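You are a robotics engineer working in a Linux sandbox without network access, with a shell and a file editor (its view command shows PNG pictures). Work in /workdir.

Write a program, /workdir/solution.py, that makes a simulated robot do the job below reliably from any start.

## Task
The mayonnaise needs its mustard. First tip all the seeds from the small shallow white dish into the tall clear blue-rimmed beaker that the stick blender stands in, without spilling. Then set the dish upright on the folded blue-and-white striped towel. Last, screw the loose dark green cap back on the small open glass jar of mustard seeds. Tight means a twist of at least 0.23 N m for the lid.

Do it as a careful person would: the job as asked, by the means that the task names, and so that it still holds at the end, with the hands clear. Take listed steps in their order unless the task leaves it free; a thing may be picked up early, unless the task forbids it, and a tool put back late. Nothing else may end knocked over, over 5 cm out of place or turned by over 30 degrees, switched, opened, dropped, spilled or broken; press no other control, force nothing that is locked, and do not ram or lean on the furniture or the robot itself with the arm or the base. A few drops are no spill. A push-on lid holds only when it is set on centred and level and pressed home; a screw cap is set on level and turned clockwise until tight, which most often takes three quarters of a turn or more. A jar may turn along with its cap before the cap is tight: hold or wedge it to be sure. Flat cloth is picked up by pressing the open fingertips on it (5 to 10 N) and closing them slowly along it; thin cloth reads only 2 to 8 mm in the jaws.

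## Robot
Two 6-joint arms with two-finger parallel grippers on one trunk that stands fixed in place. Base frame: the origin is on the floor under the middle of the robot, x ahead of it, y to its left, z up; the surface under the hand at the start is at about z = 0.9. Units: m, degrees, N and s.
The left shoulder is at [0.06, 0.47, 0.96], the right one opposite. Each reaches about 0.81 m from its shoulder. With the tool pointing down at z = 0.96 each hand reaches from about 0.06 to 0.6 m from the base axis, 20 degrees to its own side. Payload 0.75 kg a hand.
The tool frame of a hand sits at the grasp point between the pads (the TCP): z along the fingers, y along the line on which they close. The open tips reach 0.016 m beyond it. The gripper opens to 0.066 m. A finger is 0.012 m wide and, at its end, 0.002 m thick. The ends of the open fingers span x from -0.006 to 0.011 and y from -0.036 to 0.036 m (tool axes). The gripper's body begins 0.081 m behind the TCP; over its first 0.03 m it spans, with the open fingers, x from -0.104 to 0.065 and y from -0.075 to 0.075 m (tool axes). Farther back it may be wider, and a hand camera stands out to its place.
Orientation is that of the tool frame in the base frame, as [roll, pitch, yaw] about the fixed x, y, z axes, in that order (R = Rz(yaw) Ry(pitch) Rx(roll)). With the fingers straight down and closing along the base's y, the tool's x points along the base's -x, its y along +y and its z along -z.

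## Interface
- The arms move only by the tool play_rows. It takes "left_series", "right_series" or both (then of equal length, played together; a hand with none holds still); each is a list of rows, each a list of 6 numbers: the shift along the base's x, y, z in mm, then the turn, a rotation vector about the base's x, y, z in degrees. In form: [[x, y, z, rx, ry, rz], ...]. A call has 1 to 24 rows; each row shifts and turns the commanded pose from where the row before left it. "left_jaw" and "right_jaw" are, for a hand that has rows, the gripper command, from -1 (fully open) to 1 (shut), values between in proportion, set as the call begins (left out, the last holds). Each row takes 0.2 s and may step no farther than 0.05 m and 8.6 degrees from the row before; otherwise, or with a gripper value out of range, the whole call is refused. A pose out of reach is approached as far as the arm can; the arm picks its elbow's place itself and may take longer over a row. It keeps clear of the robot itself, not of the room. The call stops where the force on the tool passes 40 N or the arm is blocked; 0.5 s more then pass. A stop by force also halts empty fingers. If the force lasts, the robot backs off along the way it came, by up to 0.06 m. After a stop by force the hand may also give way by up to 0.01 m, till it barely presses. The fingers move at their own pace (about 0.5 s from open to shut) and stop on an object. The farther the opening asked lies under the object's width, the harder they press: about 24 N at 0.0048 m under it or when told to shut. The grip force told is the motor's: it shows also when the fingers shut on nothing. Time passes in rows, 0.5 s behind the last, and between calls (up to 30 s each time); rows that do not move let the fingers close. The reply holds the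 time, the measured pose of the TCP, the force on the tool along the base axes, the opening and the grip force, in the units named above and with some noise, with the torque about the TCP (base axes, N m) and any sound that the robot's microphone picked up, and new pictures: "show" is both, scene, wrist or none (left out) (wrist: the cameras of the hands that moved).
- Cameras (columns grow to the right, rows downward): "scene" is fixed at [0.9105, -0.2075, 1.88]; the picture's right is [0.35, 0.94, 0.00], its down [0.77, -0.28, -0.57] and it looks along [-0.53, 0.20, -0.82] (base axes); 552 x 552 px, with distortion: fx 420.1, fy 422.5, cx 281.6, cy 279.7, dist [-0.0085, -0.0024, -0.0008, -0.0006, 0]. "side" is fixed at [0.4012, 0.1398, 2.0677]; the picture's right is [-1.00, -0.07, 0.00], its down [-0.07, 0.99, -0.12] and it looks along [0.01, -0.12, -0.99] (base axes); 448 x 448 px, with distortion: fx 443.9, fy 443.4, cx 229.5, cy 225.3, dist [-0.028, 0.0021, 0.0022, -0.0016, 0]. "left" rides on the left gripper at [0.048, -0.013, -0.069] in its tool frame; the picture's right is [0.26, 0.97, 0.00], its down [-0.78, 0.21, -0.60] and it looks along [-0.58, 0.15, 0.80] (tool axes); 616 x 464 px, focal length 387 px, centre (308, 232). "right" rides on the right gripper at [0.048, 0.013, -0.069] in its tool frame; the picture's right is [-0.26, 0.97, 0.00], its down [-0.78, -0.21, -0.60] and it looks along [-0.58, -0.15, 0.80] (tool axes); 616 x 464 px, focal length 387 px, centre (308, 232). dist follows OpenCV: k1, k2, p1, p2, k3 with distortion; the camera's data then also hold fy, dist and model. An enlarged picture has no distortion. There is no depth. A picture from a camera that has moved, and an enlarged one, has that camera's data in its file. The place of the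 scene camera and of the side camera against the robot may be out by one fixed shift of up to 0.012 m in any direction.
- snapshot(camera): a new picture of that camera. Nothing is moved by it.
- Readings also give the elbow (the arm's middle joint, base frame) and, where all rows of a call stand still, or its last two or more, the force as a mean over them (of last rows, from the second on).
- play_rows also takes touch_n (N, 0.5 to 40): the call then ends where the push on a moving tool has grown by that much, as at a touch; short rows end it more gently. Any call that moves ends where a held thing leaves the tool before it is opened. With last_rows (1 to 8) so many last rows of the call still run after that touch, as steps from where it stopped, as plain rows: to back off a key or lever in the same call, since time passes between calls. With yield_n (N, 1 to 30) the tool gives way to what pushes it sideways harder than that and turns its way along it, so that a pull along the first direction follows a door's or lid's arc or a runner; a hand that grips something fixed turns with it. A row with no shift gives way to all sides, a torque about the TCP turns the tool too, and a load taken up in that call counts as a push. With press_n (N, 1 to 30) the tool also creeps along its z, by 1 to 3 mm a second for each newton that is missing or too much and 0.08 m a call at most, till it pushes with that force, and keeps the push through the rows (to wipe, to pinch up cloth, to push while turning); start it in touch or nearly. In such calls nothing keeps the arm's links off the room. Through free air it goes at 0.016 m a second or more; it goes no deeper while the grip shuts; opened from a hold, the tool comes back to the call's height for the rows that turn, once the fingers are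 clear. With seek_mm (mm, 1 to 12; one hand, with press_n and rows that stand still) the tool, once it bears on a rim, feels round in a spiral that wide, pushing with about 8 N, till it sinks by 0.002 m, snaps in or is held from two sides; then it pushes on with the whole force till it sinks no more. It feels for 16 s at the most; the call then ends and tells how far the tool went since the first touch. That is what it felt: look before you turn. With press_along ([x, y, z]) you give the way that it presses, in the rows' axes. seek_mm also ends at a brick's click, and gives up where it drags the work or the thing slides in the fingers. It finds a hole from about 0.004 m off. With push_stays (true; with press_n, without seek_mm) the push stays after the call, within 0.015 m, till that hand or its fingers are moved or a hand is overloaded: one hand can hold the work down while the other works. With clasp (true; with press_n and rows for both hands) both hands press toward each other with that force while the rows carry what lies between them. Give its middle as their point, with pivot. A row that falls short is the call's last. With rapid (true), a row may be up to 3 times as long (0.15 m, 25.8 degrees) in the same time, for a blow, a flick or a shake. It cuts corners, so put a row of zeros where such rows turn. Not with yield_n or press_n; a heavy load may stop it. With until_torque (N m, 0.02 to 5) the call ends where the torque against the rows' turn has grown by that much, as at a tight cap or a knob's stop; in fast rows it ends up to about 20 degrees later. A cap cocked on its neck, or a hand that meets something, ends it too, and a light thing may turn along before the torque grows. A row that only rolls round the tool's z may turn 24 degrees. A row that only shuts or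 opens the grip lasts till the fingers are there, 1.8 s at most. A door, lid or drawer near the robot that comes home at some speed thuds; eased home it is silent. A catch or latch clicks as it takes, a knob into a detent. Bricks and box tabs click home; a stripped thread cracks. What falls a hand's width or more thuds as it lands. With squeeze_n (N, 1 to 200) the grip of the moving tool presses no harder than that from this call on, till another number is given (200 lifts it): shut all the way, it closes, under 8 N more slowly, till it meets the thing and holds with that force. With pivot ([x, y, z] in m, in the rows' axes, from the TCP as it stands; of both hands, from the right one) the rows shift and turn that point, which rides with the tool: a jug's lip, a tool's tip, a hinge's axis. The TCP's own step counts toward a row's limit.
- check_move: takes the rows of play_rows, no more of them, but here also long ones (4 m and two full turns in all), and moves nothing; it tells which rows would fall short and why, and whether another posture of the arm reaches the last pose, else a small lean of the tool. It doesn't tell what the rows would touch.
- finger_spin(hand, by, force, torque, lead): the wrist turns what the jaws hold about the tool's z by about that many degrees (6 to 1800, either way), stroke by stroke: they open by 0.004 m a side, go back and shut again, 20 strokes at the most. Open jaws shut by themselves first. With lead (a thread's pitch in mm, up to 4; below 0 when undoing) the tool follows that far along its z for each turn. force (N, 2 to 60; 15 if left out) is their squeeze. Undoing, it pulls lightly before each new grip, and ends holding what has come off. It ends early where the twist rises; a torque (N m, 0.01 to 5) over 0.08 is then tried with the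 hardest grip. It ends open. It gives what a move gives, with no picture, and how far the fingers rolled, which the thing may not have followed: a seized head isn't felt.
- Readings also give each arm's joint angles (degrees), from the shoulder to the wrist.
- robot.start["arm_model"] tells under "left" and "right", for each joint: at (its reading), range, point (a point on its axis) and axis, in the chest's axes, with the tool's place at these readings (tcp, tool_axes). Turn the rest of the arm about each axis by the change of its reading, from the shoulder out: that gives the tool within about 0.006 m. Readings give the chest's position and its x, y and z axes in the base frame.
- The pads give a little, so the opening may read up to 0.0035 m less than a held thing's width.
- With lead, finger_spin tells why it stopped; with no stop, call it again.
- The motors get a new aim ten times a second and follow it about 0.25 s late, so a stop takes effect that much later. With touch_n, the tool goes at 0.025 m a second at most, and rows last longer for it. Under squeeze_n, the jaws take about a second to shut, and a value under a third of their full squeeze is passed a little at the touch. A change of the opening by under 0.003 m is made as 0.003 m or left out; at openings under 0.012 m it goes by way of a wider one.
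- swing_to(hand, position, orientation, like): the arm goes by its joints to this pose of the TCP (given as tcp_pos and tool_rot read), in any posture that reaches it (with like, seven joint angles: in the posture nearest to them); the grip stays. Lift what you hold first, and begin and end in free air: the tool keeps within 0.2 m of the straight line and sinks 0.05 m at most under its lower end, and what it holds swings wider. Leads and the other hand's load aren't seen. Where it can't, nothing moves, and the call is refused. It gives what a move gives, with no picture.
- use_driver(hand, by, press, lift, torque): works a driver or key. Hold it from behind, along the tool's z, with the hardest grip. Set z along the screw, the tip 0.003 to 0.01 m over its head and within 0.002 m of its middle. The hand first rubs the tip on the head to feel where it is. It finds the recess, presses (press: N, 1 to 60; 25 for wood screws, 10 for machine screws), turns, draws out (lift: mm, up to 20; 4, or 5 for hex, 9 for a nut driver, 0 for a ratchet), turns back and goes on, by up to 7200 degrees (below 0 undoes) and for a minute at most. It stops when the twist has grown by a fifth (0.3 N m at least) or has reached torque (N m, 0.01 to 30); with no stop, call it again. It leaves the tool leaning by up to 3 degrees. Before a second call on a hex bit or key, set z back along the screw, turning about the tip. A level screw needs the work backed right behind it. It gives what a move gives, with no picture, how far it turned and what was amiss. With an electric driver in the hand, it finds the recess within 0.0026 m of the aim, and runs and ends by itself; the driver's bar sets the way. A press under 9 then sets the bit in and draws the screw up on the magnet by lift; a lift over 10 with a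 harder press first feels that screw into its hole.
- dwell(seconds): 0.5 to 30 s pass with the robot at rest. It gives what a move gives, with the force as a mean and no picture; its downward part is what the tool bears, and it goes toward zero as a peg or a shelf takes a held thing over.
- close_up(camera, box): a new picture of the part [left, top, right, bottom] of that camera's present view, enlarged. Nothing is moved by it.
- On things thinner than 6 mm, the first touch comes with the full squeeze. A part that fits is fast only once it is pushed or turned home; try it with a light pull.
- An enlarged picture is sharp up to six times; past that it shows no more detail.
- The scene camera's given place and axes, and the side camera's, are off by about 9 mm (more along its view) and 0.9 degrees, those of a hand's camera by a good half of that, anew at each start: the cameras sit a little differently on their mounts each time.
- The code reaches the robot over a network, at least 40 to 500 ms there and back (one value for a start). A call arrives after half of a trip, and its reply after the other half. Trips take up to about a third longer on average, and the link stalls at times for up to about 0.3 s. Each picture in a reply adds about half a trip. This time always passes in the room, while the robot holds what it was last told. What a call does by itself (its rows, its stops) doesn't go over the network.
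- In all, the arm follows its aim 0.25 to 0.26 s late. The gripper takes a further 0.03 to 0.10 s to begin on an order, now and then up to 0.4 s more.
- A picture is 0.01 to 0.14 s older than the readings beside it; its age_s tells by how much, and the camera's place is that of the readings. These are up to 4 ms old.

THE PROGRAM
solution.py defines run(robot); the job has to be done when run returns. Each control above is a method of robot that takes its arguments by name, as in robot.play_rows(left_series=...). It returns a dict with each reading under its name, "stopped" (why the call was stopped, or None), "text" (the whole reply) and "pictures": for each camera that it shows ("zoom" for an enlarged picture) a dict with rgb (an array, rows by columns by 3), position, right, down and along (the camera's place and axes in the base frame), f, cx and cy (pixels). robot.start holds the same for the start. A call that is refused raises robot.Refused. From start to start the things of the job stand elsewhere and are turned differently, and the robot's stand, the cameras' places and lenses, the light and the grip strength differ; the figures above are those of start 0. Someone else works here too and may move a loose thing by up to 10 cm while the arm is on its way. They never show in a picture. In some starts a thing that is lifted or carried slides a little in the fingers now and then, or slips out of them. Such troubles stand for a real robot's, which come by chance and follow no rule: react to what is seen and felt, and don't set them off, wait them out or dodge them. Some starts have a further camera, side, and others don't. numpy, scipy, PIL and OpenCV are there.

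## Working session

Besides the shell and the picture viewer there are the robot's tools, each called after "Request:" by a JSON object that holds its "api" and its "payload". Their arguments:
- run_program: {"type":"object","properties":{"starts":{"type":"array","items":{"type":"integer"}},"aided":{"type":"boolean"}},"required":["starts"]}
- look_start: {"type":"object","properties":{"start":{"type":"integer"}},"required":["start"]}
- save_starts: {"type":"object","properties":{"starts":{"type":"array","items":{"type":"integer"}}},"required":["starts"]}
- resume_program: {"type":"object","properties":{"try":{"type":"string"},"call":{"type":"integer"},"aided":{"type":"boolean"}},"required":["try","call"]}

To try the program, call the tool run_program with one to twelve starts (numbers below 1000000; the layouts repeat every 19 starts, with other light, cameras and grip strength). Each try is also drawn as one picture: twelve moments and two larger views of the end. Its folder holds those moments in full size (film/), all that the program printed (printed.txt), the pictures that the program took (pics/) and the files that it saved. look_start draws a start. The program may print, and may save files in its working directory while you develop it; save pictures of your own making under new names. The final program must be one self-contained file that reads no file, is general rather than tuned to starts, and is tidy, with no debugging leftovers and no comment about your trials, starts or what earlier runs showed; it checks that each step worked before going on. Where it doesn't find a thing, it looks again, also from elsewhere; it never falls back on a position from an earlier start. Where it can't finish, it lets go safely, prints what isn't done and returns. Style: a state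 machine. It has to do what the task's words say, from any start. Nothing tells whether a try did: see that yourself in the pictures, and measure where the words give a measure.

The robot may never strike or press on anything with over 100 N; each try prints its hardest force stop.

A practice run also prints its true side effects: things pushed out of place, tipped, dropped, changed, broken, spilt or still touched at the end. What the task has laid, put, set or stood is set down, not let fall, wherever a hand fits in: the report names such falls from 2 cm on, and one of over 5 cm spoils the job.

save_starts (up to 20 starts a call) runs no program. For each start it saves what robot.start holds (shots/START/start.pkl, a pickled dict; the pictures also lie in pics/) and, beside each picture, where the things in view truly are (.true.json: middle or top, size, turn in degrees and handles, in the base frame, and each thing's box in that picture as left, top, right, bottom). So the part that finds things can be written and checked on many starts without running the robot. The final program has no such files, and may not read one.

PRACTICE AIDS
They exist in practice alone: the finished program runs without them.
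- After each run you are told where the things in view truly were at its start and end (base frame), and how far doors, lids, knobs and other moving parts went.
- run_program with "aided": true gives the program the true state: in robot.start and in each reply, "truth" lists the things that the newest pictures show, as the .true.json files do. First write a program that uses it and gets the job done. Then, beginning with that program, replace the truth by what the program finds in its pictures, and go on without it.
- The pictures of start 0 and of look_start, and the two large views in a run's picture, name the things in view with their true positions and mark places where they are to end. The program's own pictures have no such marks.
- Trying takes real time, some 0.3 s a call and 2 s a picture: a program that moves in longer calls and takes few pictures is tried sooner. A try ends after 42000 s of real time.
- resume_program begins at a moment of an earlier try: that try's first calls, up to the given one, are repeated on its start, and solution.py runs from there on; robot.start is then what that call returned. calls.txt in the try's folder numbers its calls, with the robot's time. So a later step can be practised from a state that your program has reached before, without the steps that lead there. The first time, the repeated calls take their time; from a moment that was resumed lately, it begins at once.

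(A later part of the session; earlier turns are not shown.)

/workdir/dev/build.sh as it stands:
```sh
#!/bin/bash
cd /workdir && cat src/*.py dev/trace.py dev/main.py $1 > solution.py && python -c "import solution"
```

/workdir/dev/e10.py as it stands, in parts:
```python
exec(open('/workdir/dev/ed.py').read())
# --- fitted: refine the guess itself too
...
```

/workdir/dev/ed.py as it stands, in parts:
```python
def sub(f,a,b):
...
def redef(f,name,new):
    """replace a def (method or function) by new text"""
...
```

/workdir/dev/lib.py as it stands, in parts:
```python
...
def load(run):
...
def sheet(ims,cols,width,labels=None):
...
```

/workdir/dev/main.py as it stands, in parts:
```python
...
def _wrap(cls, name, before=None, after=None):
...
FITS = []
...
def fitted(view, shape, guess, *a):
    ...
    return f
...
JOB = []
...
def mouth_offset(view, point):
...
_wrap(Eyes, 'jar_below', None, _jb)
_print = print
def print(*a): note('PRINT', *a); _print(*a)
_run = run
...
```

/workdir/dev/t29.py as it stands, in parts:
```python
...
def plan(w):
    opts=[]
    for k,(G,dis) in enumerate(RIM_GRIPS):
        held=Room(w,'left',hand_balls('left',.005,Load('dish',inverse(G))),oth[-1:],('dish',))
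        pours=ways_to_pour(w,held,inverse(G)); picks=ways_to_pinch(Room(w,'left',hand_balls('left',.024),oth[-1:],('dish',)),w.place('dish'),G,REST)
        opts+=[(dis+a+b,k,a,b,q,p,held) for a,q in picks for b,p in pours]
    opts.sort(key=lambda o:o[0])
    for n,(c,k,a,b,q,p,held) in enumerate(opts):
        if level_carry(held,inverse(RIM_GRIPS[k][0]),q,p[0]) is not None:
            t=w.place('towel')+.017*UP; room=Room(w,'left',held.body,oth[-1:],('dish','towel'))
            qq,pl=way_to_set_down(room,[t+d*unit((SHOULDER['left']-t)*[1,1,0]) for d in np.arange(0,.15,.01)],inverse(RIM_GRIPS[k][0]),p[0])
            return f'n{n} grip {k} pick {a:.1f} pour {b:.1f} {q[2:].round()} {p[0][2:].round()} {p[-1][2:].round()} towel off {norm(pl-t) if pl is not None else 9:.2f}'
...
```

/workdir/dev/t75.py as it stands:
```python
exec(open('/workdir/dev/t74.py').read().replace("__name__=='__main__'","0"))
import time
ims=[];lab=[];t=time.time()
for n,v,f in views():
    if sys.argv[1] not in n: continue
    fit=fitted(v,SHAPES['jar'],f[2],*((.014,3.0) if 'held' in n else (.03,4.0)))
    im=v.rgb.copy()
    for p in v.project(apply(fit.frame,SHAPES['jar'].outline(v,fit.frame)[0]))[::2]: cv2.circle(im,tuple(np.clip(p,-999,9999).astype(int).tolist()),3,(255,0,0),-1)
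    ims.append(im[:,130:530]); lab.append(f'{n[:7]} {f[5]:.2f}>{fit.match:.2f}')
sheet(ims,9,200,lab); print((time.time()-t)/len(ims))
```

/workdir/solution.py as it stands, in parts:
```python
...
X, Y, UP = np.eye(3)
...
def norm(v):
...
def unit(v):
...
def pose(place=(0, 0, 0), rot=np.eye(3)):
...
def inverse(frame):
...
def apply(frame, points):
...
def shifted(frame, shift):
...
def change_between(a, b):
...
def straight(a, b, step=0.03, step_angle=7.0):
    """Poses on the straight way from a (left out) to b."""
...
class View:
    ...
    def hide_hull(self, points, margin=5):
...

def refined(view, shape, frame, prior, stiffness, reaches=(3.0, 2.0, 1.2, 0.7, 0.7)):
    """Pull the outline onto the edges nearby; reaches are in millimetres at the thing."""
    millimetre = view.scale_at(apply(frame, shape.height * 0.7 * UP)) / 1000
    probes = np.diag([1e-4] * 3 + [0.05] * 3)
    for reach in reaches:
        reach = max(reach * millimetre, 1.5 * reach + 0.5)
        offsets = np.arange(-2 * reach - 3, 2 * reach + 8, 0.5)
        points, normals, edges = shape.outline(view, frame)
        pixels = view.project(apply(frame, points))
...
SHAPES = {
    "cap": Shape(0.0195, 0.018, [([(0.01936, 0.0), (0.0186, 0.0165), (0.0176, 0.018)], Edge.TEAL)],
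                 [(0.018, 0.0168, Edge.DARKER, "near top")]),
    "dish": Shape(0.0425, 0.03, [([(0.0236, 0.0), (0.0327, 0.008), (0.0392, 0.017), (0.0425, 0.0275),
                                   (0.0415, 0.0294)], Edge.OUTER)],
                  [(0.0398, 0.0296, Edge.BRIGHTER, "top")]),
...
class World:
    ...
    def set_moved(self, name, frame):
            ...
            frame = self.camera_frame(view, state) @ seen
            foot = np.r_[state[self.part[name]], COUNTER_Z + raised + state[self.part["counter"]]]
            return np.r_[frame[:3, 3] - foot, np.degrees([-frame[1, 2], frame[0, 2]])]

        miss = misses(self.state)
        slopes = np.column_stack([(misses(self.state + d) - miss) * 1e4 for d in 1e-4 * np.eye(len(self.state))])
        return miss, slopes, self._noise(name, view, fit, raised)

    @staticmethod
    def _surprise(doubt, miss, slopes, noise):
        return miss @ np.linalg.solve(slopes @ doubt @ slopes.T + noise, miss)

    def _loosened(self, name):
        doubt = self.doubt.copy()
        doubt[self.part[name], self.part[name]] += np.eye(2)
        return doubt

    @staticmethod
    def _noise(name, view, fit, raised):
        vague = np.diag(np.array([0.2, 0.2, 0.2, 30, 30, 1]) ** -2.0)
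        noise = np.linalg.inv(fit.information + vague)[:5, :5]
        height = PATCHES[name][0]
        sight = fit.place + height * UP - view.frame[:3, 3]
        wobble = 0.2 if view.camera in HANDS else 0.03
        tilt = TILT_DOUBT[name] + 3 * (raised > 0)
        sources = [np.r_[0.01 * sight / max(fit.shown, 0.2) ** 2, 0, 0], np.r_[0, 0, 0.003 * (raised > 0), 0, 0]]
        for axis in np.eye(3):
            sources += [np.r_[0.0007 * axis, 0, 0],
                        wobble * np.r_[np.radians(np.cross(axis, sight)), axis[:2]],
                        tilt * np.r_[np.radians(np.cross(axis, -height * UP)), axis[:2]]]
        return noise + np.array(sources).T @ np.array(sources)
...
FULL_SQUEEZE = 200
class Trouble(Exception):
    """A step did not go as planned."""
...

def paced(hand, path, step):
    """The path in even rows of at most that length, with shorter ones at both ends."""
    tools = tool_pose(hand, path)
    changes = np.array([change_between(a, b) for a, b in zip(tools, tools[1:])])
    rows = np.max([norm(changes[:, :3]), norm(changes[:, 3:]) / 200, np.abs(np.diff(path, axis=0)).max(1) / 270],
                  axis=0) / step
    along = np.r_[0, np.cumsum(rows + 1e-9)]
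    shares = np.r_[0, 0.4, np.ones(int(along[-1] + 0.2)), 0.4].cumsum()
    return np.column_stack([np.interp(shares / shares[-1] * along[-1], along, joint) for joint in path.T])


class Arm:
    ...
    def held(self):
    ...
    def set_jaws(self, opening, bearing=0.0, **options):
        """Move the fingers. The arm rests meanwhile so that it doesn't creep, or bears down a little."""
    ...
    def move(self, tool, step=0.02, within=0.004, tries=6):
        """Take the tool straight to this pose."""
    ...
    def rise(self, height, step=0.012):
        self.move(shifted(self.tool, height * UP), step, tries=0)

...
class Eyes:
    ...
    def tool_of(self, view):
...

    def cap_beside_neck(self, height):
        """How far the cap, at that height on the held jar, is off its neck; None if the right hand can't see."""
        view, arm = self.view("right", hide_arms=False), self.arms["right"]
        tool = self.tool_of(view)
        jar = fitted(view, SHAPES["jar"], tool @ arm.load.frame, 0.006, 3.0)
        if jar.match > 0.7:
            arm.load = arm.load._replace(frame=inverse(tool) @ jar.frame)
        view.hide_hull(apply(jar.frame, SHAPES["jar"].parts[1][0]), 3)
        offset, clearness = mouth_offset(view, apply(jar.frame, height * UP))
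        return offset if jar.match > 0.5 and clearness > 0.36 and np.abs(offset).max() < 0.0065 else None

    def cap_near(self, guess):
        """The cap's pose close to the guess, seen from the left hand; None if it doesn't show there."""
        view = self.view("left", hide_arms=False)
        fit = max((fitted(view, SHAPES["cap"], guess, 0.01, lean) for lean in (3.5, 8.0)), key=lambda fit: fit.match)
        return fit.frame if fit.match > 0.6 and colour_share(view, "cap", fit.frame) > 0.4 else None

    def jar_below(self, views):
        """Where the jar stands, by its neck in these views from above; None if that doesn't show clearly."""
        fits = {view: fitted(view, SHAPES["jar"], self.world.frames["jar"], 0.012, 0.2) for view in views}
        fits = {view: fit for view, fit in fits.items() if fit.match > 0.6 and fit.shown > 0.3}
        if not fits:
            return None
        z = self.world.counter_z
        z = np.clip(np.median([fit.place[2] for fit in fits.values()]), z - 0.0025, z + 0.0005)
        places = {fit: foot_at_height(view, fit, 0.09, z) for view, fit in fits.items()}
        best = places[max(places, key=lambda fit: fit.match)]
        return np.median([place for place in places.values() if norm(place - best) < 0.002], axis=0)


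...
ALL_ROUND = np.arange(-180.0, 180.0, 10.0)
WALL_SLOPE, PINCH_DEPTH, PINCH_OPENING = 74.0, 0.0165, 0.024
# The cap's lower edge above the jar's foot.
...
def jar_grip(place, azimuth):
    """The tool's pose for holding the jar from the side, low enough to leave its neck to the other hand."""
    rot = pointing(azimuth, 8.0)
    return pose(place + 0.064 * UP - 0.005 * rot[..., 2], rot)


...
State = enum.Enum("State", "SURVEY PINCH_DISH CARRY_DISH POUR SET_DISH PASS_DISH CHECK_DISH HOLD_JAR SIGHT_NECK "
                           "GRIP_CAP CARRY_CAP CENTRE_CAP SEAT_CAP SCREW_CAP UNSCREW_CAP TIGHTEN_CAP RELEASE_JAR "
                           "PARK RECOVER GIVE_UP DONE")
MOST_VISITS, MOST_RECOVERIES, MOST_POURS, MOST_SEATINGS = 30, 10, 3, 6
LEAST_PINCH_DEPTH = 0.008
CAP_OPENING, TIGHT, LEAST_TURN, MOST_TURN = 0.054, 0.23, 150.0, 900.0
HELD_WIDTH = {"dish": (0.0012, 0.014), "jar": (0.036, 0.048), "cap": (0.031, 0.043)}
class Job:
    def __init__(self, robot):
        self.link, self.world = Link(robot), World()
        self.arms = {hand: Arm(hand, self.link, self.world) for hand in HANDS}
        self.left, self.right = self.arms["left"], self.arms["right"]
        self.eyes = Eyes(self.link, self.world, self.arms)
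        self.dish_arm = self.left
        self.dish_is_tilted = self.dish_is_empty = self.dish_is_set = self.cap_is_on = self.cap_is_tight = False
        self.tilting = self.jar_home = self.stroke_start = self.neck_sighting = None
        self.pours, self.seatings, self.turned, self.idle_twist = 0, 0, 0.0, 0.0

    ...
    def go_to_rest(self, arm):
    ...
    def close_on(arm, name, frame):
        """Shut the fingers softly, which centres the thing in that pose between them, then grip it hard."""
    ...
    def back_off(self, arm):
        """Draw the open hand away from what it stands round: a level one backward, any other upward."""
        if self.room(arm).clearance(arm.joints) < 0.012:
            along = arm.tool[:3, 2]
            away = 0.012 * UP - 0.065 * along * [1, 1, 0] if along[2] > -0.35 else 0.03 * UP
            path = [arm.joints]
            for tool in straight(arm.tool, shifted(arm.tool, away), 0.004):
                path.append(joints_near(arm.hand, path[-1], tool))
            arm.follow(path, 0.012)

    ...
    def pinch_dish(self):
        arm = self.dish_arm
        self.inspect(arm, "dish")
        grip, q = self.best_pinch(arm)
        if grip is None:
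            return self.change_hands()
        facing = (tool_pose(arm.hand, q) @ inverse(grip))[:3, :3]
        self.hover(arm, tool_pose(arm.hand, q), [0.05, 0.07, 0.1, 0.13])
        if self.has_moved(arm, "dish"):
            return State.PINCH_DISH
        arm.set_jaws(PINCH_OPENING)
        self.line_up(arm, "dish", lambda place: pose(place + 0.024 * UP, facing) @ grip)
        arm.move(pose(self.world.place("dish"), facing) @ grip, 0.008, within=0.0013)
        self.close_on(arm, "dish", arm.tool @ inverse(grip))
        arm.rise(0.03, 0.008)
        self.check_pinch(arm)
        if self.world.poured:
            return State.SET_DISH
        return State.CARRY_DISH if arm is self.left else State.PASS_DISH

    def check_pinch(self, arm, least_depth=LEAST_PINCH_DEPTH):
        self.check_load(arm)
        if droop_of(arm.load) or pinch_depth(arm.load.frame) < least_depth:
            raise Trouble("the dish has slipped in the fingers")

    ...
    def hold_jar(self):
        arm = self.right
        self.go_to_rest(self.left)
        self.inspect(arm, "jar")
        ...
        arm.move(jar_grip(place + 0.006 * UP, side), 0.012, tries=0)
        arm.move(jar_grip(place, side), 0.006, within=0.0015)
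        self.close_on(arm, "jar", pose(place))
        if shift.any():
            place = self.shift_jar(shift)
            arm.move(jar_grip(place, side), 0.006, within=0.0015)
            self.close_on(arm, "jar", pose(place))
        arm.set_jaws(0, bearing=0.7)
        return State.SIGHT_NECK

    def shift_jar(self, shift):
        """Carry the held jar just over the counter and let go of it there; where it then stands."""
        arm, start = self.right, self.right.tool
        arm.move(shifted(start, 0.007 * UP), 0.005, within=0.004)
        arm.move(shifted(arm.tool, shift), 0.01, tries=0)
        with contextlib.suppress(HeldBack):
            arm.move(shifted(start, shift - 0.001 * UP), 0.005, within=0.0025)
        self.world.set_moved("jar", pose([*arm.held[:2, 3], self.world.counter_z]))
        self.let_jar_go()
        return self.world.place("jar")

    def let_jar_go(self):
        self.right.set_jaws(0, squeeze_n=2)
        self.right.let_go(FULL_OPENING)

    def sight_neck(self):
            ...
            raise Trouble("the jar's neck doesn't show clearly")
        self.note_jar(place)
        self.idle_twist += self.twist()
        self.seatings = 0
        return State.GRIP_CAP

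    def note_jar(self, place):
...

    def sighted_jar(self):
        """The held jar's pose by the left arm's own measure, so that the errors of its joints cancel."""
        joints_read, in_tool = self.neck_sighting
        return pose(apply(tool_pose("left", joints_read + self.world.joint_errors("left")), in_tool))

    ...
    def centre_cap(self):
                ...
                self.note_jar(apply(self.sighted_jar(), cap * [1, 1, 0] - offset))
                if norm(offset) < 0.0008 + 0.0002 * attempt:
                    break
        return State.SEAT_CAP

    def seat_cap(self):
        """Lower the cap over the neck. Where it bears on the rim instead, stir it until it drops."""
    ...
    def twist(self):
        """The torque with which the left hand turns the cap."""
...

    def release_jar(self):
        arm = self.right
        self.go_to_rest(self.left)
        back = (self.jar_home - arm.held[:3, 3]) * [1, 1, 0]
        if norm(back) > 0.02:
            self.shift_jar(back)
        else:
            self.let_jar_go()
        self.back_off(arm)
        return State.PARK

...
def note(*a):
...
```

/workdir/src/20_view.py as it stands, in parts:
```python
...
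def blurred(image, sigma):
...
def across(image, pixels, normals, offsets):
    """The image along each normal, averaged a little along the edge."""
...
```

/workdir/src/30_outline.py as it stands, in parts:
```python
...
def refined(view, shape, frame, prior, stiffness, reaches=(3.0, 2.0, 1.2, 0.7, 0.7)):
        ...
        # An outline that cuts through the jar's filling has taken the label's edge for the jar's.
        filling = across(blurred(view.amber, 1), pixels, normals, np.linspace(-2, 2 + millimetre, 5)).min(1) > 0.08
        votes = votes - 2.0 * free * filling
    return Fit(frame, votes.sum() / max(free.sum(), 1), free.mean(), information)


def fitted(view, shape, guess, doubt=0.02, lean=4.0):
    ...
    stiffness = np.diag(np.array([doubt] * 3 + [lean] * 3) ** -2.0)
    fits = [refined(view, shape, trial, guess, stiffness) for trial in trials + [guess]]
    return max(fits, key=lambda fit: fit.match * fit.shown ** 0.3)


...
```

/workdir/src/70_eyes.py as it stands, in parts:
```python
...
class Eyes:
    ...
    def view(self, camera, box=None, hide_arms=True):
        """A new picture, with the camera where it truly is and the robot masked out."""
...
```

View /workdir/dev/m.png

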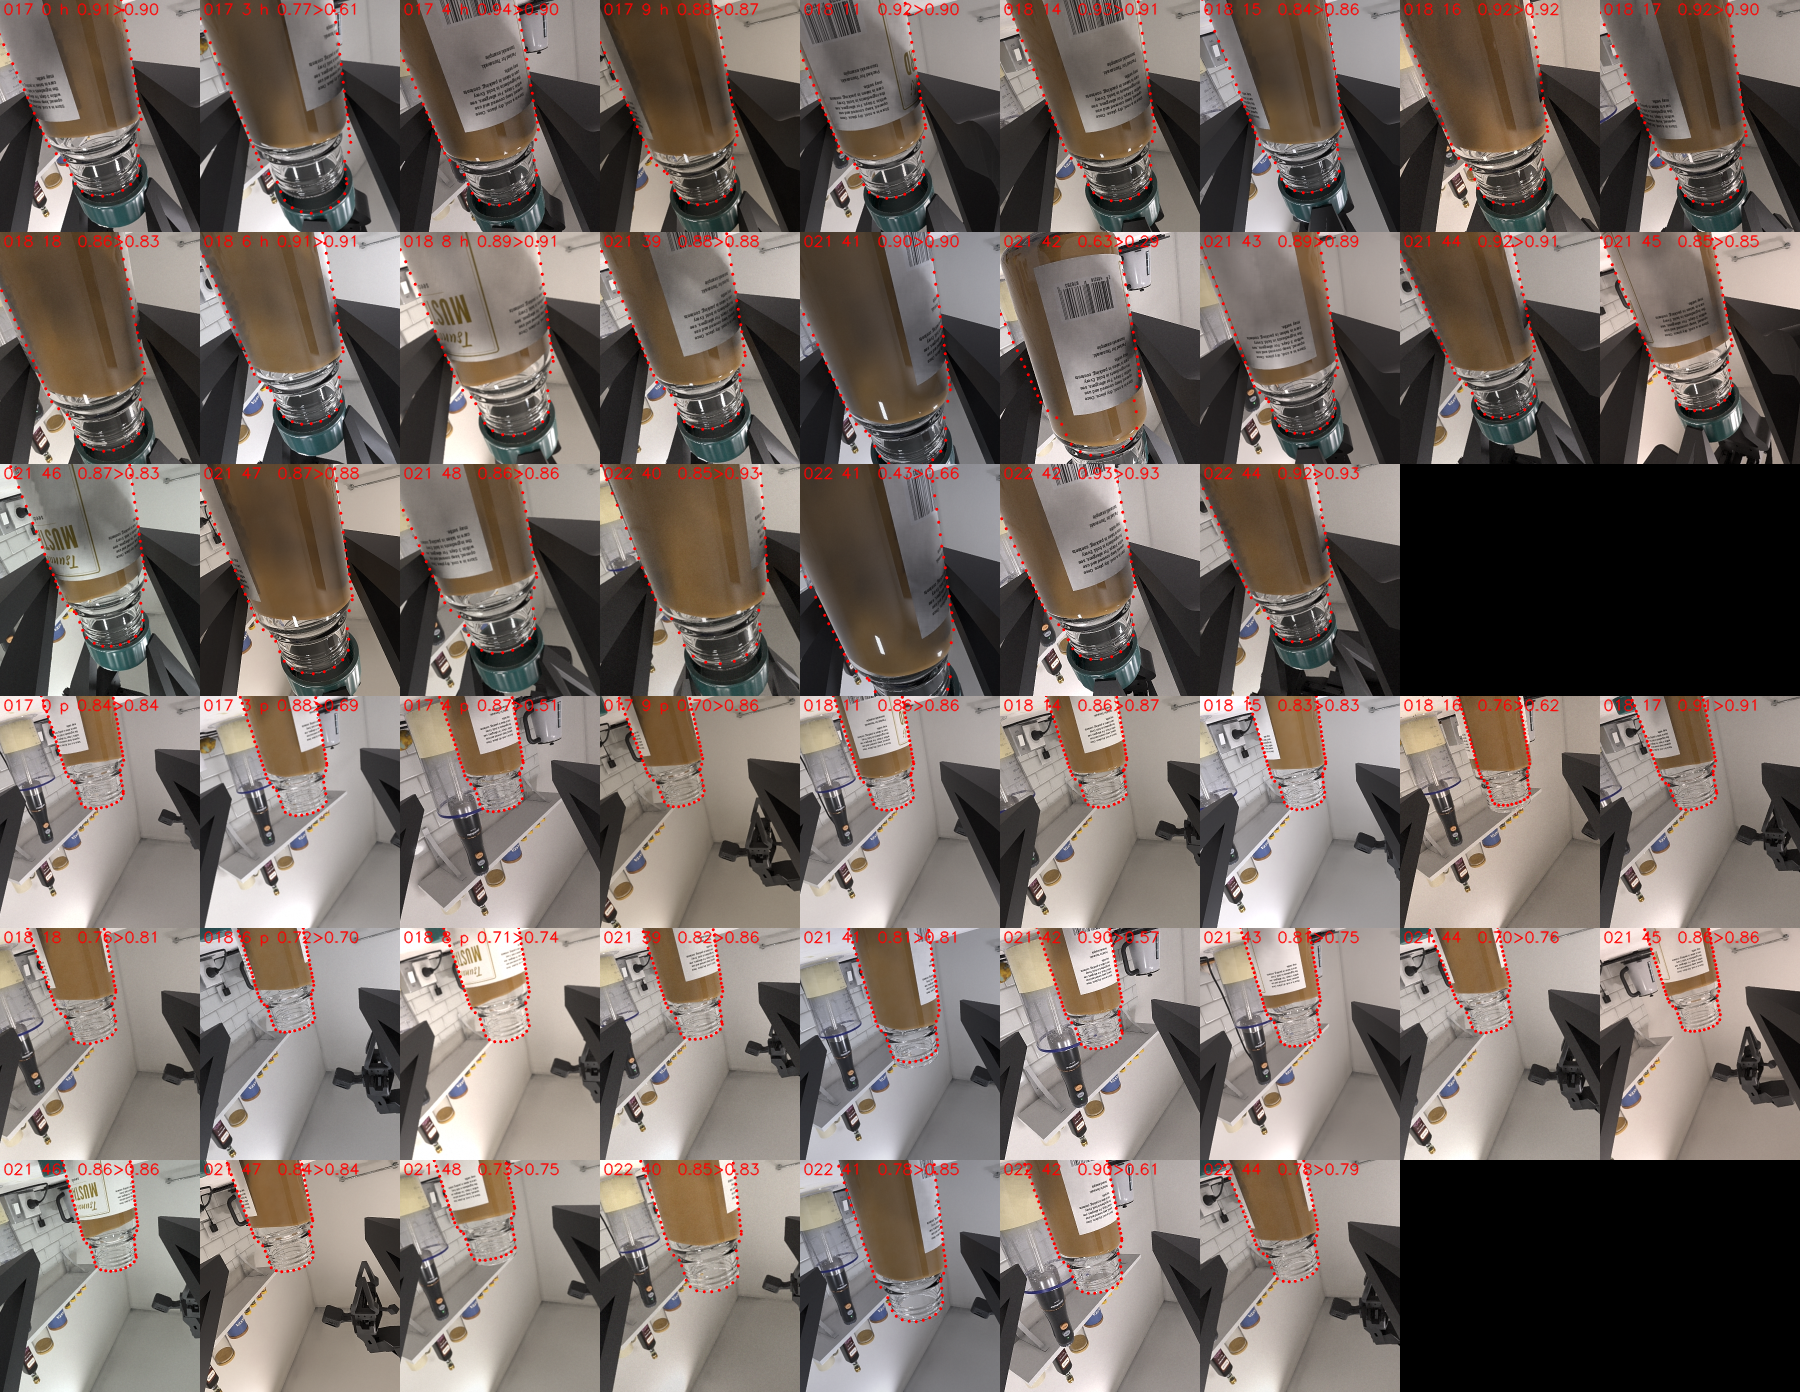

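```bash
cd /workdir && python - <<'E'
exec(open('dev/ed.py').read())
sub('30','''        filling = across(blurred(view.amber, 1), pixels, normals, np.linspace(-2, 2 + millimetre, 5)).min(1) > 0.08
        votes = votes - 2.0 * free * filling
''','''        filling = across(view.amber - 0.42 * view.grey, pixels, normals, np.linspace(-2, 2 + millimetre, 5)) > 0
        votes = votes - 2.0 * free * filling.all(1)
''')
sub('dev/t75.py',"    im=v.rgb.copy()\n","    print(n[:6],f'{f[5]:.2f}>{fit.match:.2f}',end=' | ')\n    if n[:6].strip() not in sys.argv[2:]: continue\n    im=v.rgb.copy()\n")
sub('dev/t75.py',"sheet(ims,9,200,lab); print((time.time()-t)/len(ims))","sheet(ims,5,280,lab); print()")
E
python dev/t75.py held '017 3' '022 41' '021 41' '021 46' 2>&1 | tail -5; cp dev/m.png dev/m0.png; python dev/t75.py pre '018 16' '021 41' '018 6' '018 8' '021 48' 2>&1 | tail -5; python -c "
import cv2,numpy as np
cv2.imwrite('dev/m.png',np.vstack([cv2.imread('dev/m0.png'),cv2.imread('dev/m.png')]))"
```

```text
017 0  0.91>0.90 | 017 3  0.77>0.61 | 017 4  0.94>0.92 | 017 9  0.88>0.87 | 018 11 0.92>0.93 | 018 14 0.93>0.91 | 018 15 0.84>0.86 | 018 16 0.92>0.92 | 018 17 0.92>0.90 | 018 18 0.86>0.83 | 018 6  0.91>0.91 | 018 8  0.89>0.91 | 021 39 0.88>0.88 | 021 41 0.90>0.90 | 021 42 0.63>0.46 | 021 43 0.89>0.89 | 021 44 0.92>0.91 | 021 45 0.85>0.85 | 021 46 0.87>0.86 | 021 47 0.87>0.88 | 021 48 0.86>0.86 | 022 40 0.85>0.93 | 022 41 0.43>0.66 | 022 42 0.93>0.93 | 022 44 0.92>0.93 | 
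017 0  0.84>0.84 | 017 3  0.88>0.87 | 017 4  0.87>0.87 | 017 9  0.70>0.86 | 018 11 0.86>0.86 | 018 14 0.86>0.87 | 018 15 0.83>0.83 | 018 16 0.76>0.65 | 018 17 0.91>0.91 | 018 18 0.76>0.81 | 018 6  0.72>0.72 | 018 8  0.71>0.74 | 021 39 0.82>0.86 | 021 41 0.81>0.81 | 021 42 0.90>0.90 | 021 43 0.81>0.84 | 021 44 0.70>0.76 | 021 45 0.86>0.86 | 021 46 0.86>0.86 | 021 47 0.84>0.84 | 021 48 0.73>0.75 | 022 40 0.85>0.83 | 022 41 0.78>0.87 | 022 42 0.90>0.90 | 022 44 0.78>0.79 | 
```

View /workdir/dev/m.png

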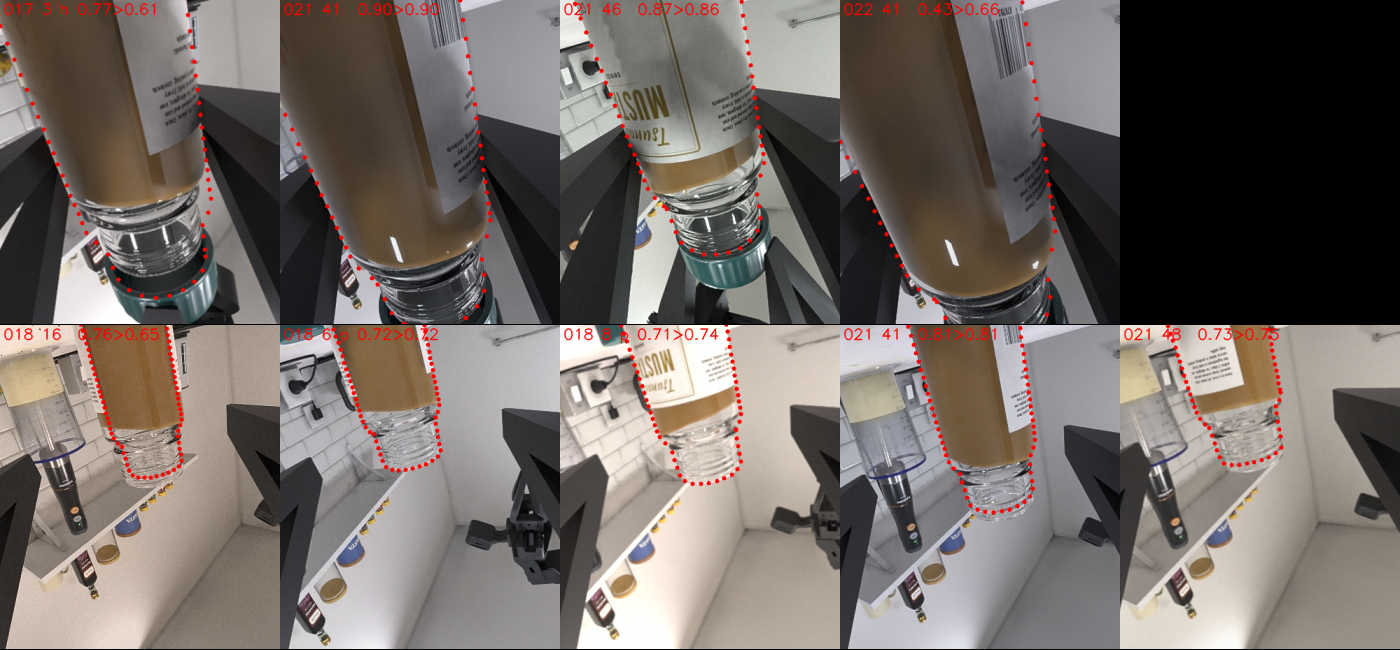

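```bash
cd /workdir && cat > dev/e10.py <<'E'
exec(open('/workdir/dev/ed.py').read())
sub('30','''    fits = [refined(view, shape, trial, guess, stiffness) for trial in trials + [guess]]
    return max(fits, key=lambda fit: fit.match * fit.shown ** 0.3)''','''    return best_of(refined(view, shape, trial, guess, stiffness) for trial in trials + [guess])''')
sub('30','''def refined(view''','''def best_of(fits):
    return max(fits, key=lambda fit: fit.match * fit.shown ** 0.3)


def refined(view''')
sub('70','''max((fitted(view, SHAPES["cap"], guess, 0.01, lean) for lean in (3.5, 8.0)), key=lambda fit: fit.match)''','''best_of(fitted(view, SHAPES["cap"], guess, 0.01, lean) for lean in (3.5, 8.0))''')
sub('70','places[max(places, key=lambda fit: fit.match)]','places[best_of(places)]')
redef('70','cap_beside_neck','''
    def jar_in_hand(self):
        """Find anew how the jar sits in the right hand; the view that shows it, None if it isn't clear."""
        view, arm = self.view("right", hide_arms=False), self.arms["right"]
        tool = self.tool_of(view)
        fit = best_of(fitted(view, SHAPES["jar"], tool @ guess, doubt, 3.0)
                      for guess, doubt in ((arm.load.frame, 0.006), (arm.load.taken, 0.006), (arm.load.taken, 0.014)))
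        if fit.match < 0.6:
            return None
        arm.load = arm.load._replace(frame=inverse(tool) @ fit.frame)
        return view

    def cap_beside_neck(self, height):
        """How far the cap, at that height on the held jar, is off its neck; None if the right hand can't see."""
        view = self.jar_in_hand()
        if view is None:
            return None
        jar = self.tool_of(view) @ self.arms["right"].load.frame
        view.hide_hull(apply(jar, SHAPES["jar"].parts[1][0]), 3)
        offset, clearness = mouth_offset(view, apply(jar, height * UP))
        return offset if clearness > 0.34 + 20 * norm(offset) and np.abs(offset).max() < 0.0065 else None
''')
# deep pinch
sub('75','WALL_SLOPE, PINCH_DEPTH, PINCH_OPENING = 74.0, 0.0165, 0.024','WALL_SLOPE, PINCH_DEPTH, PINCH_OPENING = 70.0, 0.0205, 0.022\nJAR_GRIP_HEIGHT = 0.064')
sub('75','pose(place + 0.064 * UP','pose(place + JAR_GRIP_HEIGHT * UP')
sub('65','''def paced(''','''def drawn_up(tool, distance):
    """The pose that far upward along the faces of the fingers."""
    return shifted(tool, distance * unit(UP - tool[2, 1] * tool[:3, 1]))


def paced(''')
sub('65','''        self.move(shifted(self.tool, height * UP), step, tries=0)''','''        self.move(drawn_up(self.tool, height), step, tries=0)''')
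sub('80','''lambda place: pose(place + 0.024 * UP, facing) @ grip)''','''lambda place: drawn_up(pose(place, facing) @ grip, PINCH_DEPTH + 0.008))''')
sub('80','''        self.close_on(arm, "dish", arm.tool @ inverse(grip))
        arm.rise(0.03, 0.008)
        self.check_pinch(arm)
''','''        dish = arm.tool @ inverse(grip)
        self.gauge_wall(arm)
        self.close_on(arm, "dish", dish)
        arm.rise(0.03, 0.008)
        self.check_pinch(arm)
        if arm.width < 0.005:
            raise Trouble("the fingers hold the dish by its very rim")
''')
sub('80','''    def check_pinch(self''','''    @staticmethod
    def gauge_wall(arm):
        """Find a firm depth on the dish's wall: the deeper they reach, the farther it keeps the fingers apart."""
        for _ in range(4):
            arm.set_jaws(0, squeeze_n=2)
            width = arm.width
            if WALL_WIDTH[0] < width < WALL_WIDTH[1]:
                return
            arm.set_jaws(width + 0.005, squeeze_n=FULL_SQUEEZE)
            if width < HELD_WIDTH["dish"][0]:
                break
            arm.move(drawn_up(arm.tool, 0.002 if width > WALL_WIDTH[0] else -0.005), 0.004, within=0.0012, tries=1)
        raise Trouble("the fingers find no firm place on the dish's wall")

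    def check_pinch(self''')
sub('80','LEAST_PINCH_DEPTH = 0.008\n','LEAST_PINCH_DEPTH, WALL_WIDTH = 0.008, (0.006, 0.0125)\n')
sub('80','''            away = 0.012 * UP - 0.065 * along * [1, 1, 0] if along[2] > -0.35 else 0.03 * UP
            path = [arm.joints]
            for tool in straight(arm.tool, shifted(arm.tool, away), 0.004):
''','''            backward = shifted(arm.tool, 0.012 * UP - 0.065 * along * [1, 1, 0])
            path = [arm.joints]
            for tool in straight(arm.tool, backward if along[2] > -0.35 else drawn_up(arm.tool, 0.033), 0.004):
''')
# jar
sub('80','''        if shift.any():
            place = self.shift_jar(shift)
            arm.move(jar_grip(place, side), 0.006, within=0.0015)
            self.close_on(arm, "jar", pose(place))
        arm.set_jaws(0, bearing=0.7)
        return State.SIGHT_NECK
''','''        if shift.any():
            self.shift_jar(shift)
        if norm(self.held_jar() - place) > 0.005:
            self.let_jar_go()
            self.grip_jar(side)
        arm.set_jaws(0, bearing=0.7)
        return State.SIGHT_NECK

    def grip_jar(self, side):
        self.right.move(jar_grip(self.world.place("jar"), side), 0.006, within=0.0015)
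        self.close_on(self.right, "jar", self.world.frames["jar"])
        self.eyes.jar_in_hand()

    def held_jar(self):
        """The place on the counter under the jar in the right hand."""
        return np.r_[apply(self.right.held, JAR_GRIP_HEIGHT * UP)[:2], self.world.counter_z]
''')
sub('80','''        arm.move(jar_grip(place, side), 0.006, within=0.0015)
        self.close_on(arm, "jar", pose(place))
''','''        self.grip_jar(side)
''')
sub('80','''counter and let go of it there; where it then stands."""''','''counter, and stand it down again."""''')
sub('80','''        self.world.set_moved("jar", pose([*arm.held[:2, 3], self.world.counter_z]))
        self.let_jar_go()
        return self.world.place("jar")

    def let_jar_go(self):
''','''
    def let_jar_go(self):
        self.world.set_moved("jar", pose(self.held_jar()))
''')
redef('80','release_jar','''
    def release_jar(self):
        self.go_to_rest(self.left)
        back = (self.jar_home - self.held_jar()) * [1, 1, 0]
        if norm(back) > 0.02:
            self.shift_jar(back)
        self.let_jar_go()
        self.back_off(self.right)
        return State.PARK
''')
sub('80','''        self.note_jar(place)
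        self.idle_twist += self.twist()
        self.seatings = 0
''','''        self.note_jar(place)
        self.first_sighting, self.seatings = self.neck_sighting, 0
        self.idle_twist += self.twist()
''')
sub('80','self.stroke_start = self.neck_sighting = None','self.stroke_start = self.neck_sighting = self.first_sighting = None')
sub('80','''    def sighted_jar(self):
        """The held jar's pose by the left arm's own measure, so that the errors of its joints cancel."""
        joints_read, in_tool = self.neck_sighting
''','''    def sighted_jar(self, sighting=None):
        """The held jar's pose by the left arm's own measure, so that the errors of its joints cancel."""
        joints_read, in_tool = sighting or self.neck_sighting
''')
sub('80','''                if norm(offset) < 0.0008 + 0.0002 * attempt:
                    break
''','''                if norm(offset) < 0.0008 + 0.0002 * attempt:
                    break
            elif norm(change_between(self.sighted_jar(), self.sighted_jar(self.first_sighting))[:2]) > 0.0035:
                self.neck_sighting = self.first_sighting
''')
sub('dev/main.py','_print = print\n','''def _jh(self, r):
    a = self.arms['right']; f = best_of(FITS[-3:]); FITS.append(f)
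    if not JOB[-1].left.load: note('jar in hand', f'm{f.match:.2f}', ((apply(a.load.frame, .064 * UP) - apply(a.load.taken, .064 * UP)) * 1e3).round(1))
_wrap(Eyes, 'jar_in_hand', None, _jh)
_print = print
''')
E
python dev/e10.py && dev/build.sh && python -m py_compile solution.py && sed -i "s/hand_balls('left',.024)/hand_balls('left',PINCH_OPENING)/" dev/t29.py && timeout 560 python dev/t29.py 2>&1 | cut -c1-42,95- | tail -28
```

```text
0 n0 grip 1 pick 2.3 pour 2.1 [ 88. -45.  3. -151.] towel off 0.13 0.6
1 n0 grip 1 pick 2.3 pour 2.1 [101. -47.  3. -151.] towel off 0.03 0.6
2 n0 grip 1 pick 2.3 pour 2.1 [ 95. -46.  8. -152.] towel off 0.01 0.7
3 n0 grip 1 pick 2.3 pour 2.1 [ 89. -45.  8. -152.] towel off 0.00 0.7
4 n0 grip 1 pick 2.4 pour 2.1 [ 94. -36.  3. -151.] towel off 0.09 0.6
5 n0 grip 1 pick 2.3 pour 2.1 [ 87. -45.  8. -152.] towel off 0.04 0.7
6 n32 grip 1 pick 2.8 pour 2.1 [ 92. -45. 88. -152.] towel off 0.04 0.9
7 n0 grip 1 pick 2.3 pour 2.1 [ 94. -46.  3. -151.] towel off 0.03 0.6
8 n0 grip 1 pick 2.3 pour 2.1 [ 84. -44.  3. -151.] towel off 0.00 0.6
9 n0 grip 1 pick 2.3 pour 2.1 [ 94. -46.  8. -152.] towel off 0.00 0.7
10 n0 grip 1 pick 2.3 pour 2.1 [ 91. -45. 83. -151.] towel off 0.02 0.6
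11 n0 grip 1 pick 2.3 pour 2.1 [ 90. -45. 88. -152.] towel off 0.05 0.7
12 n0 grip 1 pick 2.3 pour 2.1 [ 89. -45. 83. -151.] towel off 0.03 0.6
13 n0 grip 1 pick 2.4 pour 2.1 [106. -41. 83. -151.] towel off 0.08 0.6
14 n0 grip 1 pick 2.3 pour 2.1 [ 82. -44. 83. -151.] towel off 0.07 0.6
15 n0 grip 1 pick 2.3 pour 2.1 [109. -49. 88. -152.] towel off 0.00 0.7
16 n0 grip 1 pick 2.3 pour 2.1 [ 80. -43. 83. -151.] towel off 0.00 0.6
17 n0 grip 1 pick 2.3 pour 2.1 [109. -49. 88. -152.] towel off 0.00 0.7
18 n0 grip 1 pick 2.3 pour 2.1 [ 94. -46. 88. -152.] towel off 0.00 0.7
```

Request:
{"api": "run_program", "payload": {"starts": [40,41,39,46,16], "aided": true}}

```text
start 40: the program ran to its end; ended at 374 s after 205 calls; force stops 0; side effects: none; picture: runs/024_start40/film.png
truly, at the start (base frame, m): dish of mustard seeds middle [0.464, 0.113, 0.915], turned -144.0 degrees; blending beaker middle [0.643, 0.278, 0.977], turned -90.0 degrees; folded tea towel middle [0.41, -0.136, 0.908], turned -145.0 degrees; mustard seed jar middle [0.338, 0.052, 0.95], turned 164.0 degrees; lid middle [0.42, 0.25, 0.909], turned -90.0 degrees; top drawer middle [0.479, 0.365, 0.78], slid to 0.0 (shut 0.0, open 0.475); blender turbo key middle [0.695, 0.296, 1.203], slid to -0.0 (shut 0.0, open 0.002); blender shaft middle [0.67, 0.287, 1.0], turned -70.0 degrees; blender on key middle [0.701, 0.298, 1.227], slid to -0.0 (shut 0.0, open 0.002); pestle middle [0.63, -0.62, 0.919], turned -10.0 degrees; stick blender middle [0.719, 0.304, 1.171], turned -70.0 degrees
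truly, at the end (base frame, m): dish of mustard seeds middle [0.397, -0.127, 0.932], turned -165.0 degrees; blending beaker middle [0.643, 0.278, 0.977], turned -90.0 degrees; folded tea towel middle [0.412, -0.139, 0.908], turned -145.0 degrees; mustard seed jar middle [0.331, 0.064, 0.95], turned 165.0 degrees; blender turbo key middle [0.695, 0.296, 1.203], slid to -0.0 (shut 0.0, open 0.002); top drawer middle [0.479, 0.365, 0.78], slid to 0.0 (shut 0.0, open 0.475); blender on key middle [0.701, 0.298, 1.227], slid to -0.0 (shut 0.0, open 0.002); lid middle [0.331, 0.064, 0.995], turned 80.0 degrees; blender shaft middle [0.67, 0.287, 1.0], turned -70.0 degrees; pestle middle [0.63, -0.62, 0.919], turned -10.0 degrees; stick blender middle [0.719, 0.304, 1.171], turned -70.0 degrees
truly, parts that move: top drawer slides from 0 (shut) to 475 (open) mm: 0 at the start, 0 to 0 on the way, 0 at the end; blender turbo key slides from 0 (shut) to 2 (open) mm: -0 at the start, -0 to -0 on the way, -0 at the end; blender on key slides from 0 (shut) to 2 (open) mm: -0 at the start, -0 to -0 on the way, -0 at the end; speed dial turns from 0 (shut) to 160 (open) degrees: 0 at the start, 0 to 0 on the way, 0 at the end; socket switch turns from -9 (shut) to 9 (open) degrees: 9 at the start, 9 to 9 on the way, 9 at the end; second drawer slides from 0 (shut) to 475 (open) mm: 0 at the start, 0 to 0 on the way, 0 at the end; double base unit drawer slides from 0 (shut) to 475 (open) mm: 0 at the start, 0 to 0 on the way, 0 at the end; third drawer slides from 0 (shut) to 475 (open) mm: 0 at the start, 0 to 0 on the way, 0 at the end
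The cap is tightened with 0.39 N m after 279 degrees.
Done: tipping all the seeds into the beaker.
Done: setting the dish on the towel.
Done: screwing the cap tight.

start 41: the program ran to its end; ended at 365 s after 211 calls; force stops 0; side effects: none; picture: runs/024_start41/film.png
truly, at the start (base frame, m): dish of mustard seeds middle [0.478, 0.094, 0.915], turned -9.0 degrees; blending beaker middle [0.643, 0.278, 0.977], turned -90.0 degrees; folded tea towel middle [0.337, -0.087, 0.908], turned 43.0 degrees; mustard seed jar middle [0.334, 0.106, 0.95], turned 172.0 degrees; lid middle [0.42, 0.25, 0.909], turned -90.0 degrees; top drawer middle [0.479, 0.365, 0.78], slid to 0.0 (shut 0.0, open 0.475); blender turbo key middle [0.695, 0.296, 1.203], slid to -0.0 (shut 0.0, open 0.002); blender shaft middle [0.67, 0.287, 1.0], turned -70.0 degrees; blender on key middle [0.701, 0.298, 1.227], slid to -0.0 (shut 0.0, open 0.002); stick blender middle [0.719, 0.304, 1.171], turned -70.0 degrees; pestle middle [0.63, -0.62, 0.919], turned -10.0 degrees
truly, at the end (base frame, m): dish of mustard seeds middle [0.34, -0.09, 0.932], turned -32.0 degrees; blending beaker middle [0.643, 0.278, 0.977], turned -90.0 degrees; folded tea towel middle [0.337, -0.087, 0.908], turned 43.0 degrees; mustard seed jar middle [0.333, 0.108, 0.95], turned 170.0 degrees; lid middle [0.333, 0.108, 0.995], turned 58.0 degrees; blender turbo key middle [0.695, 0.296, 1.203], slid to -0.0 (shut 0.0, open 0.002); top drawer middle [0.479, 0.365, 0.78], slid to 0.0 (shut 0.0, open 0.475); pestle middle [0.63, -0.62, 0.919], turned -10.0 degrees; blender on key middle [0.701, 0.298, 1.227], slid to -0.0 (shut 0.0, open 0.002)
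truly, parts that move: top drawer slides from 0 (shut) to 475 (open) mm: 0 at the start, 0 to 0 on the way, 0 at the end; blender turbo key slides from 0 (shut) to 2 (open) mm: -0 at the start, -0 to -0 on the way, -0 at the end; blender on key slides from 0 (shut) to 2 (open) mm: -0 at the start, -0 to -0 on the way, -0 at the end; speed dial turns from 0 (shut) to 160 (open) degrees: 0 at the start, 0 to 0 on the way, 0 at the end; socket switch turns from -9 (shut) to 9 (open) degrees: 9 at the start, 9 to 9 on the way, 9 at the end; second drawer slides from 0 (shut) to 475 (open) mm: 0 at the start, 0 to 0 on the way, 0 at the end; double base unit drawer slides from 0 (shut) to 475 (open) mm: 0 at the start, 0 to 0 on the way, 0 at the end; third drawer slides from 0 (shut) to 475 (open) mm: 0 at the start, 0 to 0 on the way, 0 at the end
The cap is tightened with 0.37 N m after 320 degrees.
Done: tipping all the seeds into the beaker.
Done: setting the dish on the towel.
Done: screwing the cap tight.

start 39: the program ran to its end; ended at 467 s after 252 calls; force stops 0; side effects: none; picture: runs/024_start39/film.png
truly, at the start (base frame, m): dish of mustard seeds middle [0.455, 0.104, 0.915], turned 178.0 degrees; blending beaker middle [0.643, 0.228, 0.977], turned -90.0 degrees; folded tea towel middle [0.482, -0.12, 0.908], turned -8.0 degrees; mustard seed jar middle [0.288, 0.015, 0.95], turned -153.0 degrees; lid middle [0.42, 0.2, 0.909], turned -90.0 degrees; double base unit drawer middle [0.478, -0.337, 0.778], slid to 0.0 (shut 0.0, open 0.475); top drawer middle [0.479, 0.315, 0.78], slid to 0.0 (shut 0.0, open 0.475)
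truly, at the end (base frame, m): dish of mustard seeds middle [0.484, -0.115, 0.932], turned 171.0 degrees; blending beaker middle [0.643, 0.228, 0.977], turned -90.0 degrees; folded tea towel middle [0.482, -0.12, 0.908], turned -8.0 degrees; mustard seed jar middle [0.289, 0.017, 0.95], turned -157.0 degrees; double base unit drawer middle [0.478, -0.337, 0.778], slid to 0.0 (shut 0.0, open 0.475)
truly, parts that move: double base unit drawer slides from 0 (shut) to 475 (open) mm: 0 at the start, 0 to 0 on the way, 0 at the end; top drawer slides from 0 (shut) to 475 (open) mm: 0 at the start, 0 to 0 on the way, 0 at the end; blender turbo key slides from 0 (shut) to 2 (open) mm: -0 at the start, -0 to -0 on the way, -0 at the end; blender on key slides from 0 (shut) to 2 (open) mm: -0 at the start, -0 to -0 on the way, -0 at the end; speed dial turns from 0 (shut) to 160 (open) degrees: 0 at the start, 0 to 0 on the way, 0 at the end; socket switch turns from -9 (shut) to 9 (open) degrees: 9 at the start, 9 to 9 on the way, 9 at the end; second drawer slides from 0 (shut) to 475 (open) mm: 0 at the start, 0 to 0 on the way, 0 at the end; third drawer slides from 0 (shut) to 475 (open) mm: 0 at the start, 0 to 0 on the way, 0 at the end
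The cap is tightened with 0.37 N m after 279 degrees.
Done: tipping all the seeds into the beaker.
Done: setting the dish on the towel.
Done: screwing the cap tight.

start 46: the program ran to its end; ended at 472 s after 234 calls; force stops 0; side effects: something was spilt; picture: runs/024_start46/film.png
truly, at the start (base frame, m): dish of mustard seeds middle [0.493, 0.084, 0.915], turned 0.0 degrees; blending beaker middle [0.643, 0.228, 0.977], turned -90.0 degrees; folded tea towel middle [0.375, -0.107, 0.908], turned 155.0 degrees; mustard seed jar middle [0.337, 0.128, 0.95], turned 21.0 degrees; lid middle [0.42, 0.2, 0.909], turned -90.0 degrees; double base unit drawer middle [0.478, -0.337, 0.778], slid to 0.0 (shut 0.0, open 0.475); top drawer middle [0.479, 0.315, 0.78], slid to 0.0 (shut 0.0, open 0.475)
truly, at the end (base frame, m): dish of mustard seeds middle [0.374, -0.106, 0.932], turned 109.0 degrees; blending beaker middle [0.643, 0.228, 0.977], turned -90.0 degrees; folded tea towel middle [0.375, -0.107, 0.908], turned 156.0 degrees; mustard seed jar middle [0.335, 0.131, 0.95], turned 21.0 degrees; lid middle [0.335, 0.131, 0.995], turned 88.0 degrees; double base unit drawer middle [0.478, -0.337, 0.778], slid to 0.0 (shut 0.0, open 0.475)
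truly, parts that move: double base unit drawer slides from 0 (shut) to 475 (open) mm: 0 at the start, 0 to 0 on the way, 0 at the end; top drawer slides from 0 (shut) to 475 (open) mm: 0 at the start, 0 to 0 on the way, 0 at the end; blender turbo key slides from 0 (shut) to 2 (open) mm: -0 at the start, -0 to -0 on the way, -0 at the end; blender on key slides from 0 (shut) to 2 (open) mm: -0 at the start, -0 to -0 on the way, -0 at the end; speed dial turns from 0 (shut) to 160 (open) degrees: 0 at the start, 0 to 0 on the way, 0 at the end; socket switch turns from -9 (shut) to 9 (open) degrees: 9 at the start, 9 to 9 on the way, 9 at the end; second drawer slides from 0 (shut) to 475 (open) mm: 0 at the start, 0 to 0 on the way, 0 at the end; kitchen scale tare button slides from 0 (shut) to 2 (open) mm: -0 at the start, -0 to -0 on the way, -0 at the end
CARRY_DISH: the dish has slipped in the fingers
The cap is tightened with 0.37 N m after 263 degrees.
Done: tipping all the seeds into the beaker.
Done: setting the dish on the towel.
Done: screwing the cap tight.

start 16: the program ran to its end; ended at 414 s after 229 calls; force stops 0; side effects: none; picture: runs/024_start16/film.png
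truly, at the start (base frame, m): dish of mustard seeds middle [0.5, 0.07, 0.915], turned -90.0 degrees; blending beaker middle [0.643, 0.228, 0.977], turned -90.0 degrees; folded tea towel middle [0.333, -0.101, 0.908], turned 21.0 degrees; mustard seed jar middle [0.318, 0.101, 0.95], turned 132.0 degrees; lid middle [0.42, 0.2, 0.909], turned -90.0 degrees; double base unit drawer middle [0.478, -0.337, 0.778], slid to 0.0 (shut 0.0, open 0.475); top drawer middle [0.479, 0.315, 0.78], slid to 0.0 (shut 0.0, open 0.475)
truly, at the end (base frame, m): dish of mustard seeds middle [0.334, -0.104, 0.932], turned -99.0 degrees; blending beaker middle [0.643, 0.228, 0.977], turned -90.0 degrees; folded tea towel middle [0.333, -0.102, 0.908], turned 21.0 degrees; mustard seed jar middle [0.318, 0.102, 0.95], turned 132.0 degrees; lid middle [0.318, 0.102, 0.995], turned 119.0 degrees; double base unit drawer middle [0.478, -0.337, 0.778], slid to 0.0 (shut 0.0, open 0.475)
truly, parts that move: double base unit drawer slides from 0 (shut) to 475 (open) mm: 0 at the start, 0 to 0 on the way, 0 at the end; top drawer slides from 0 (shut) to 475 (open) mm: 0 at the start, 0 to 0 on the way, 0 at the end; blender turbo key slides from 0 (shut) to 2 (open) mm: -0 at the start, -0 to -0 on the way, -0 at the end; blender on key slides from 0 (shut) to 2 (open) mm: -0 at the start, -0 to -0 on the way, -0 at the end; speed dial turns from 0 (shut) to 160 (open) degrees: 0 at the start, 0 to 0 on the way, 0 at the end; socket switch turns from -9 (shut) to 9 (open) degrees: 9 at the start, 9 to 9 on the way, 9 at the end; second drawer slides from 0 (shut) to 475 (open) mm: 0 at the start, 0 to 0 on the way, 0 at the end; third drawer slides from 0 (shut) to 475 (open) mm: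 0 at the start, 0 to 0 on the way, 0 at the end
The cap is tightened with 0.39 N m after 264 degrees.
Done: tipping all the seeds into the beaker.
Done: setting the dish on the towel.
Done: screwing the cap tight.
```

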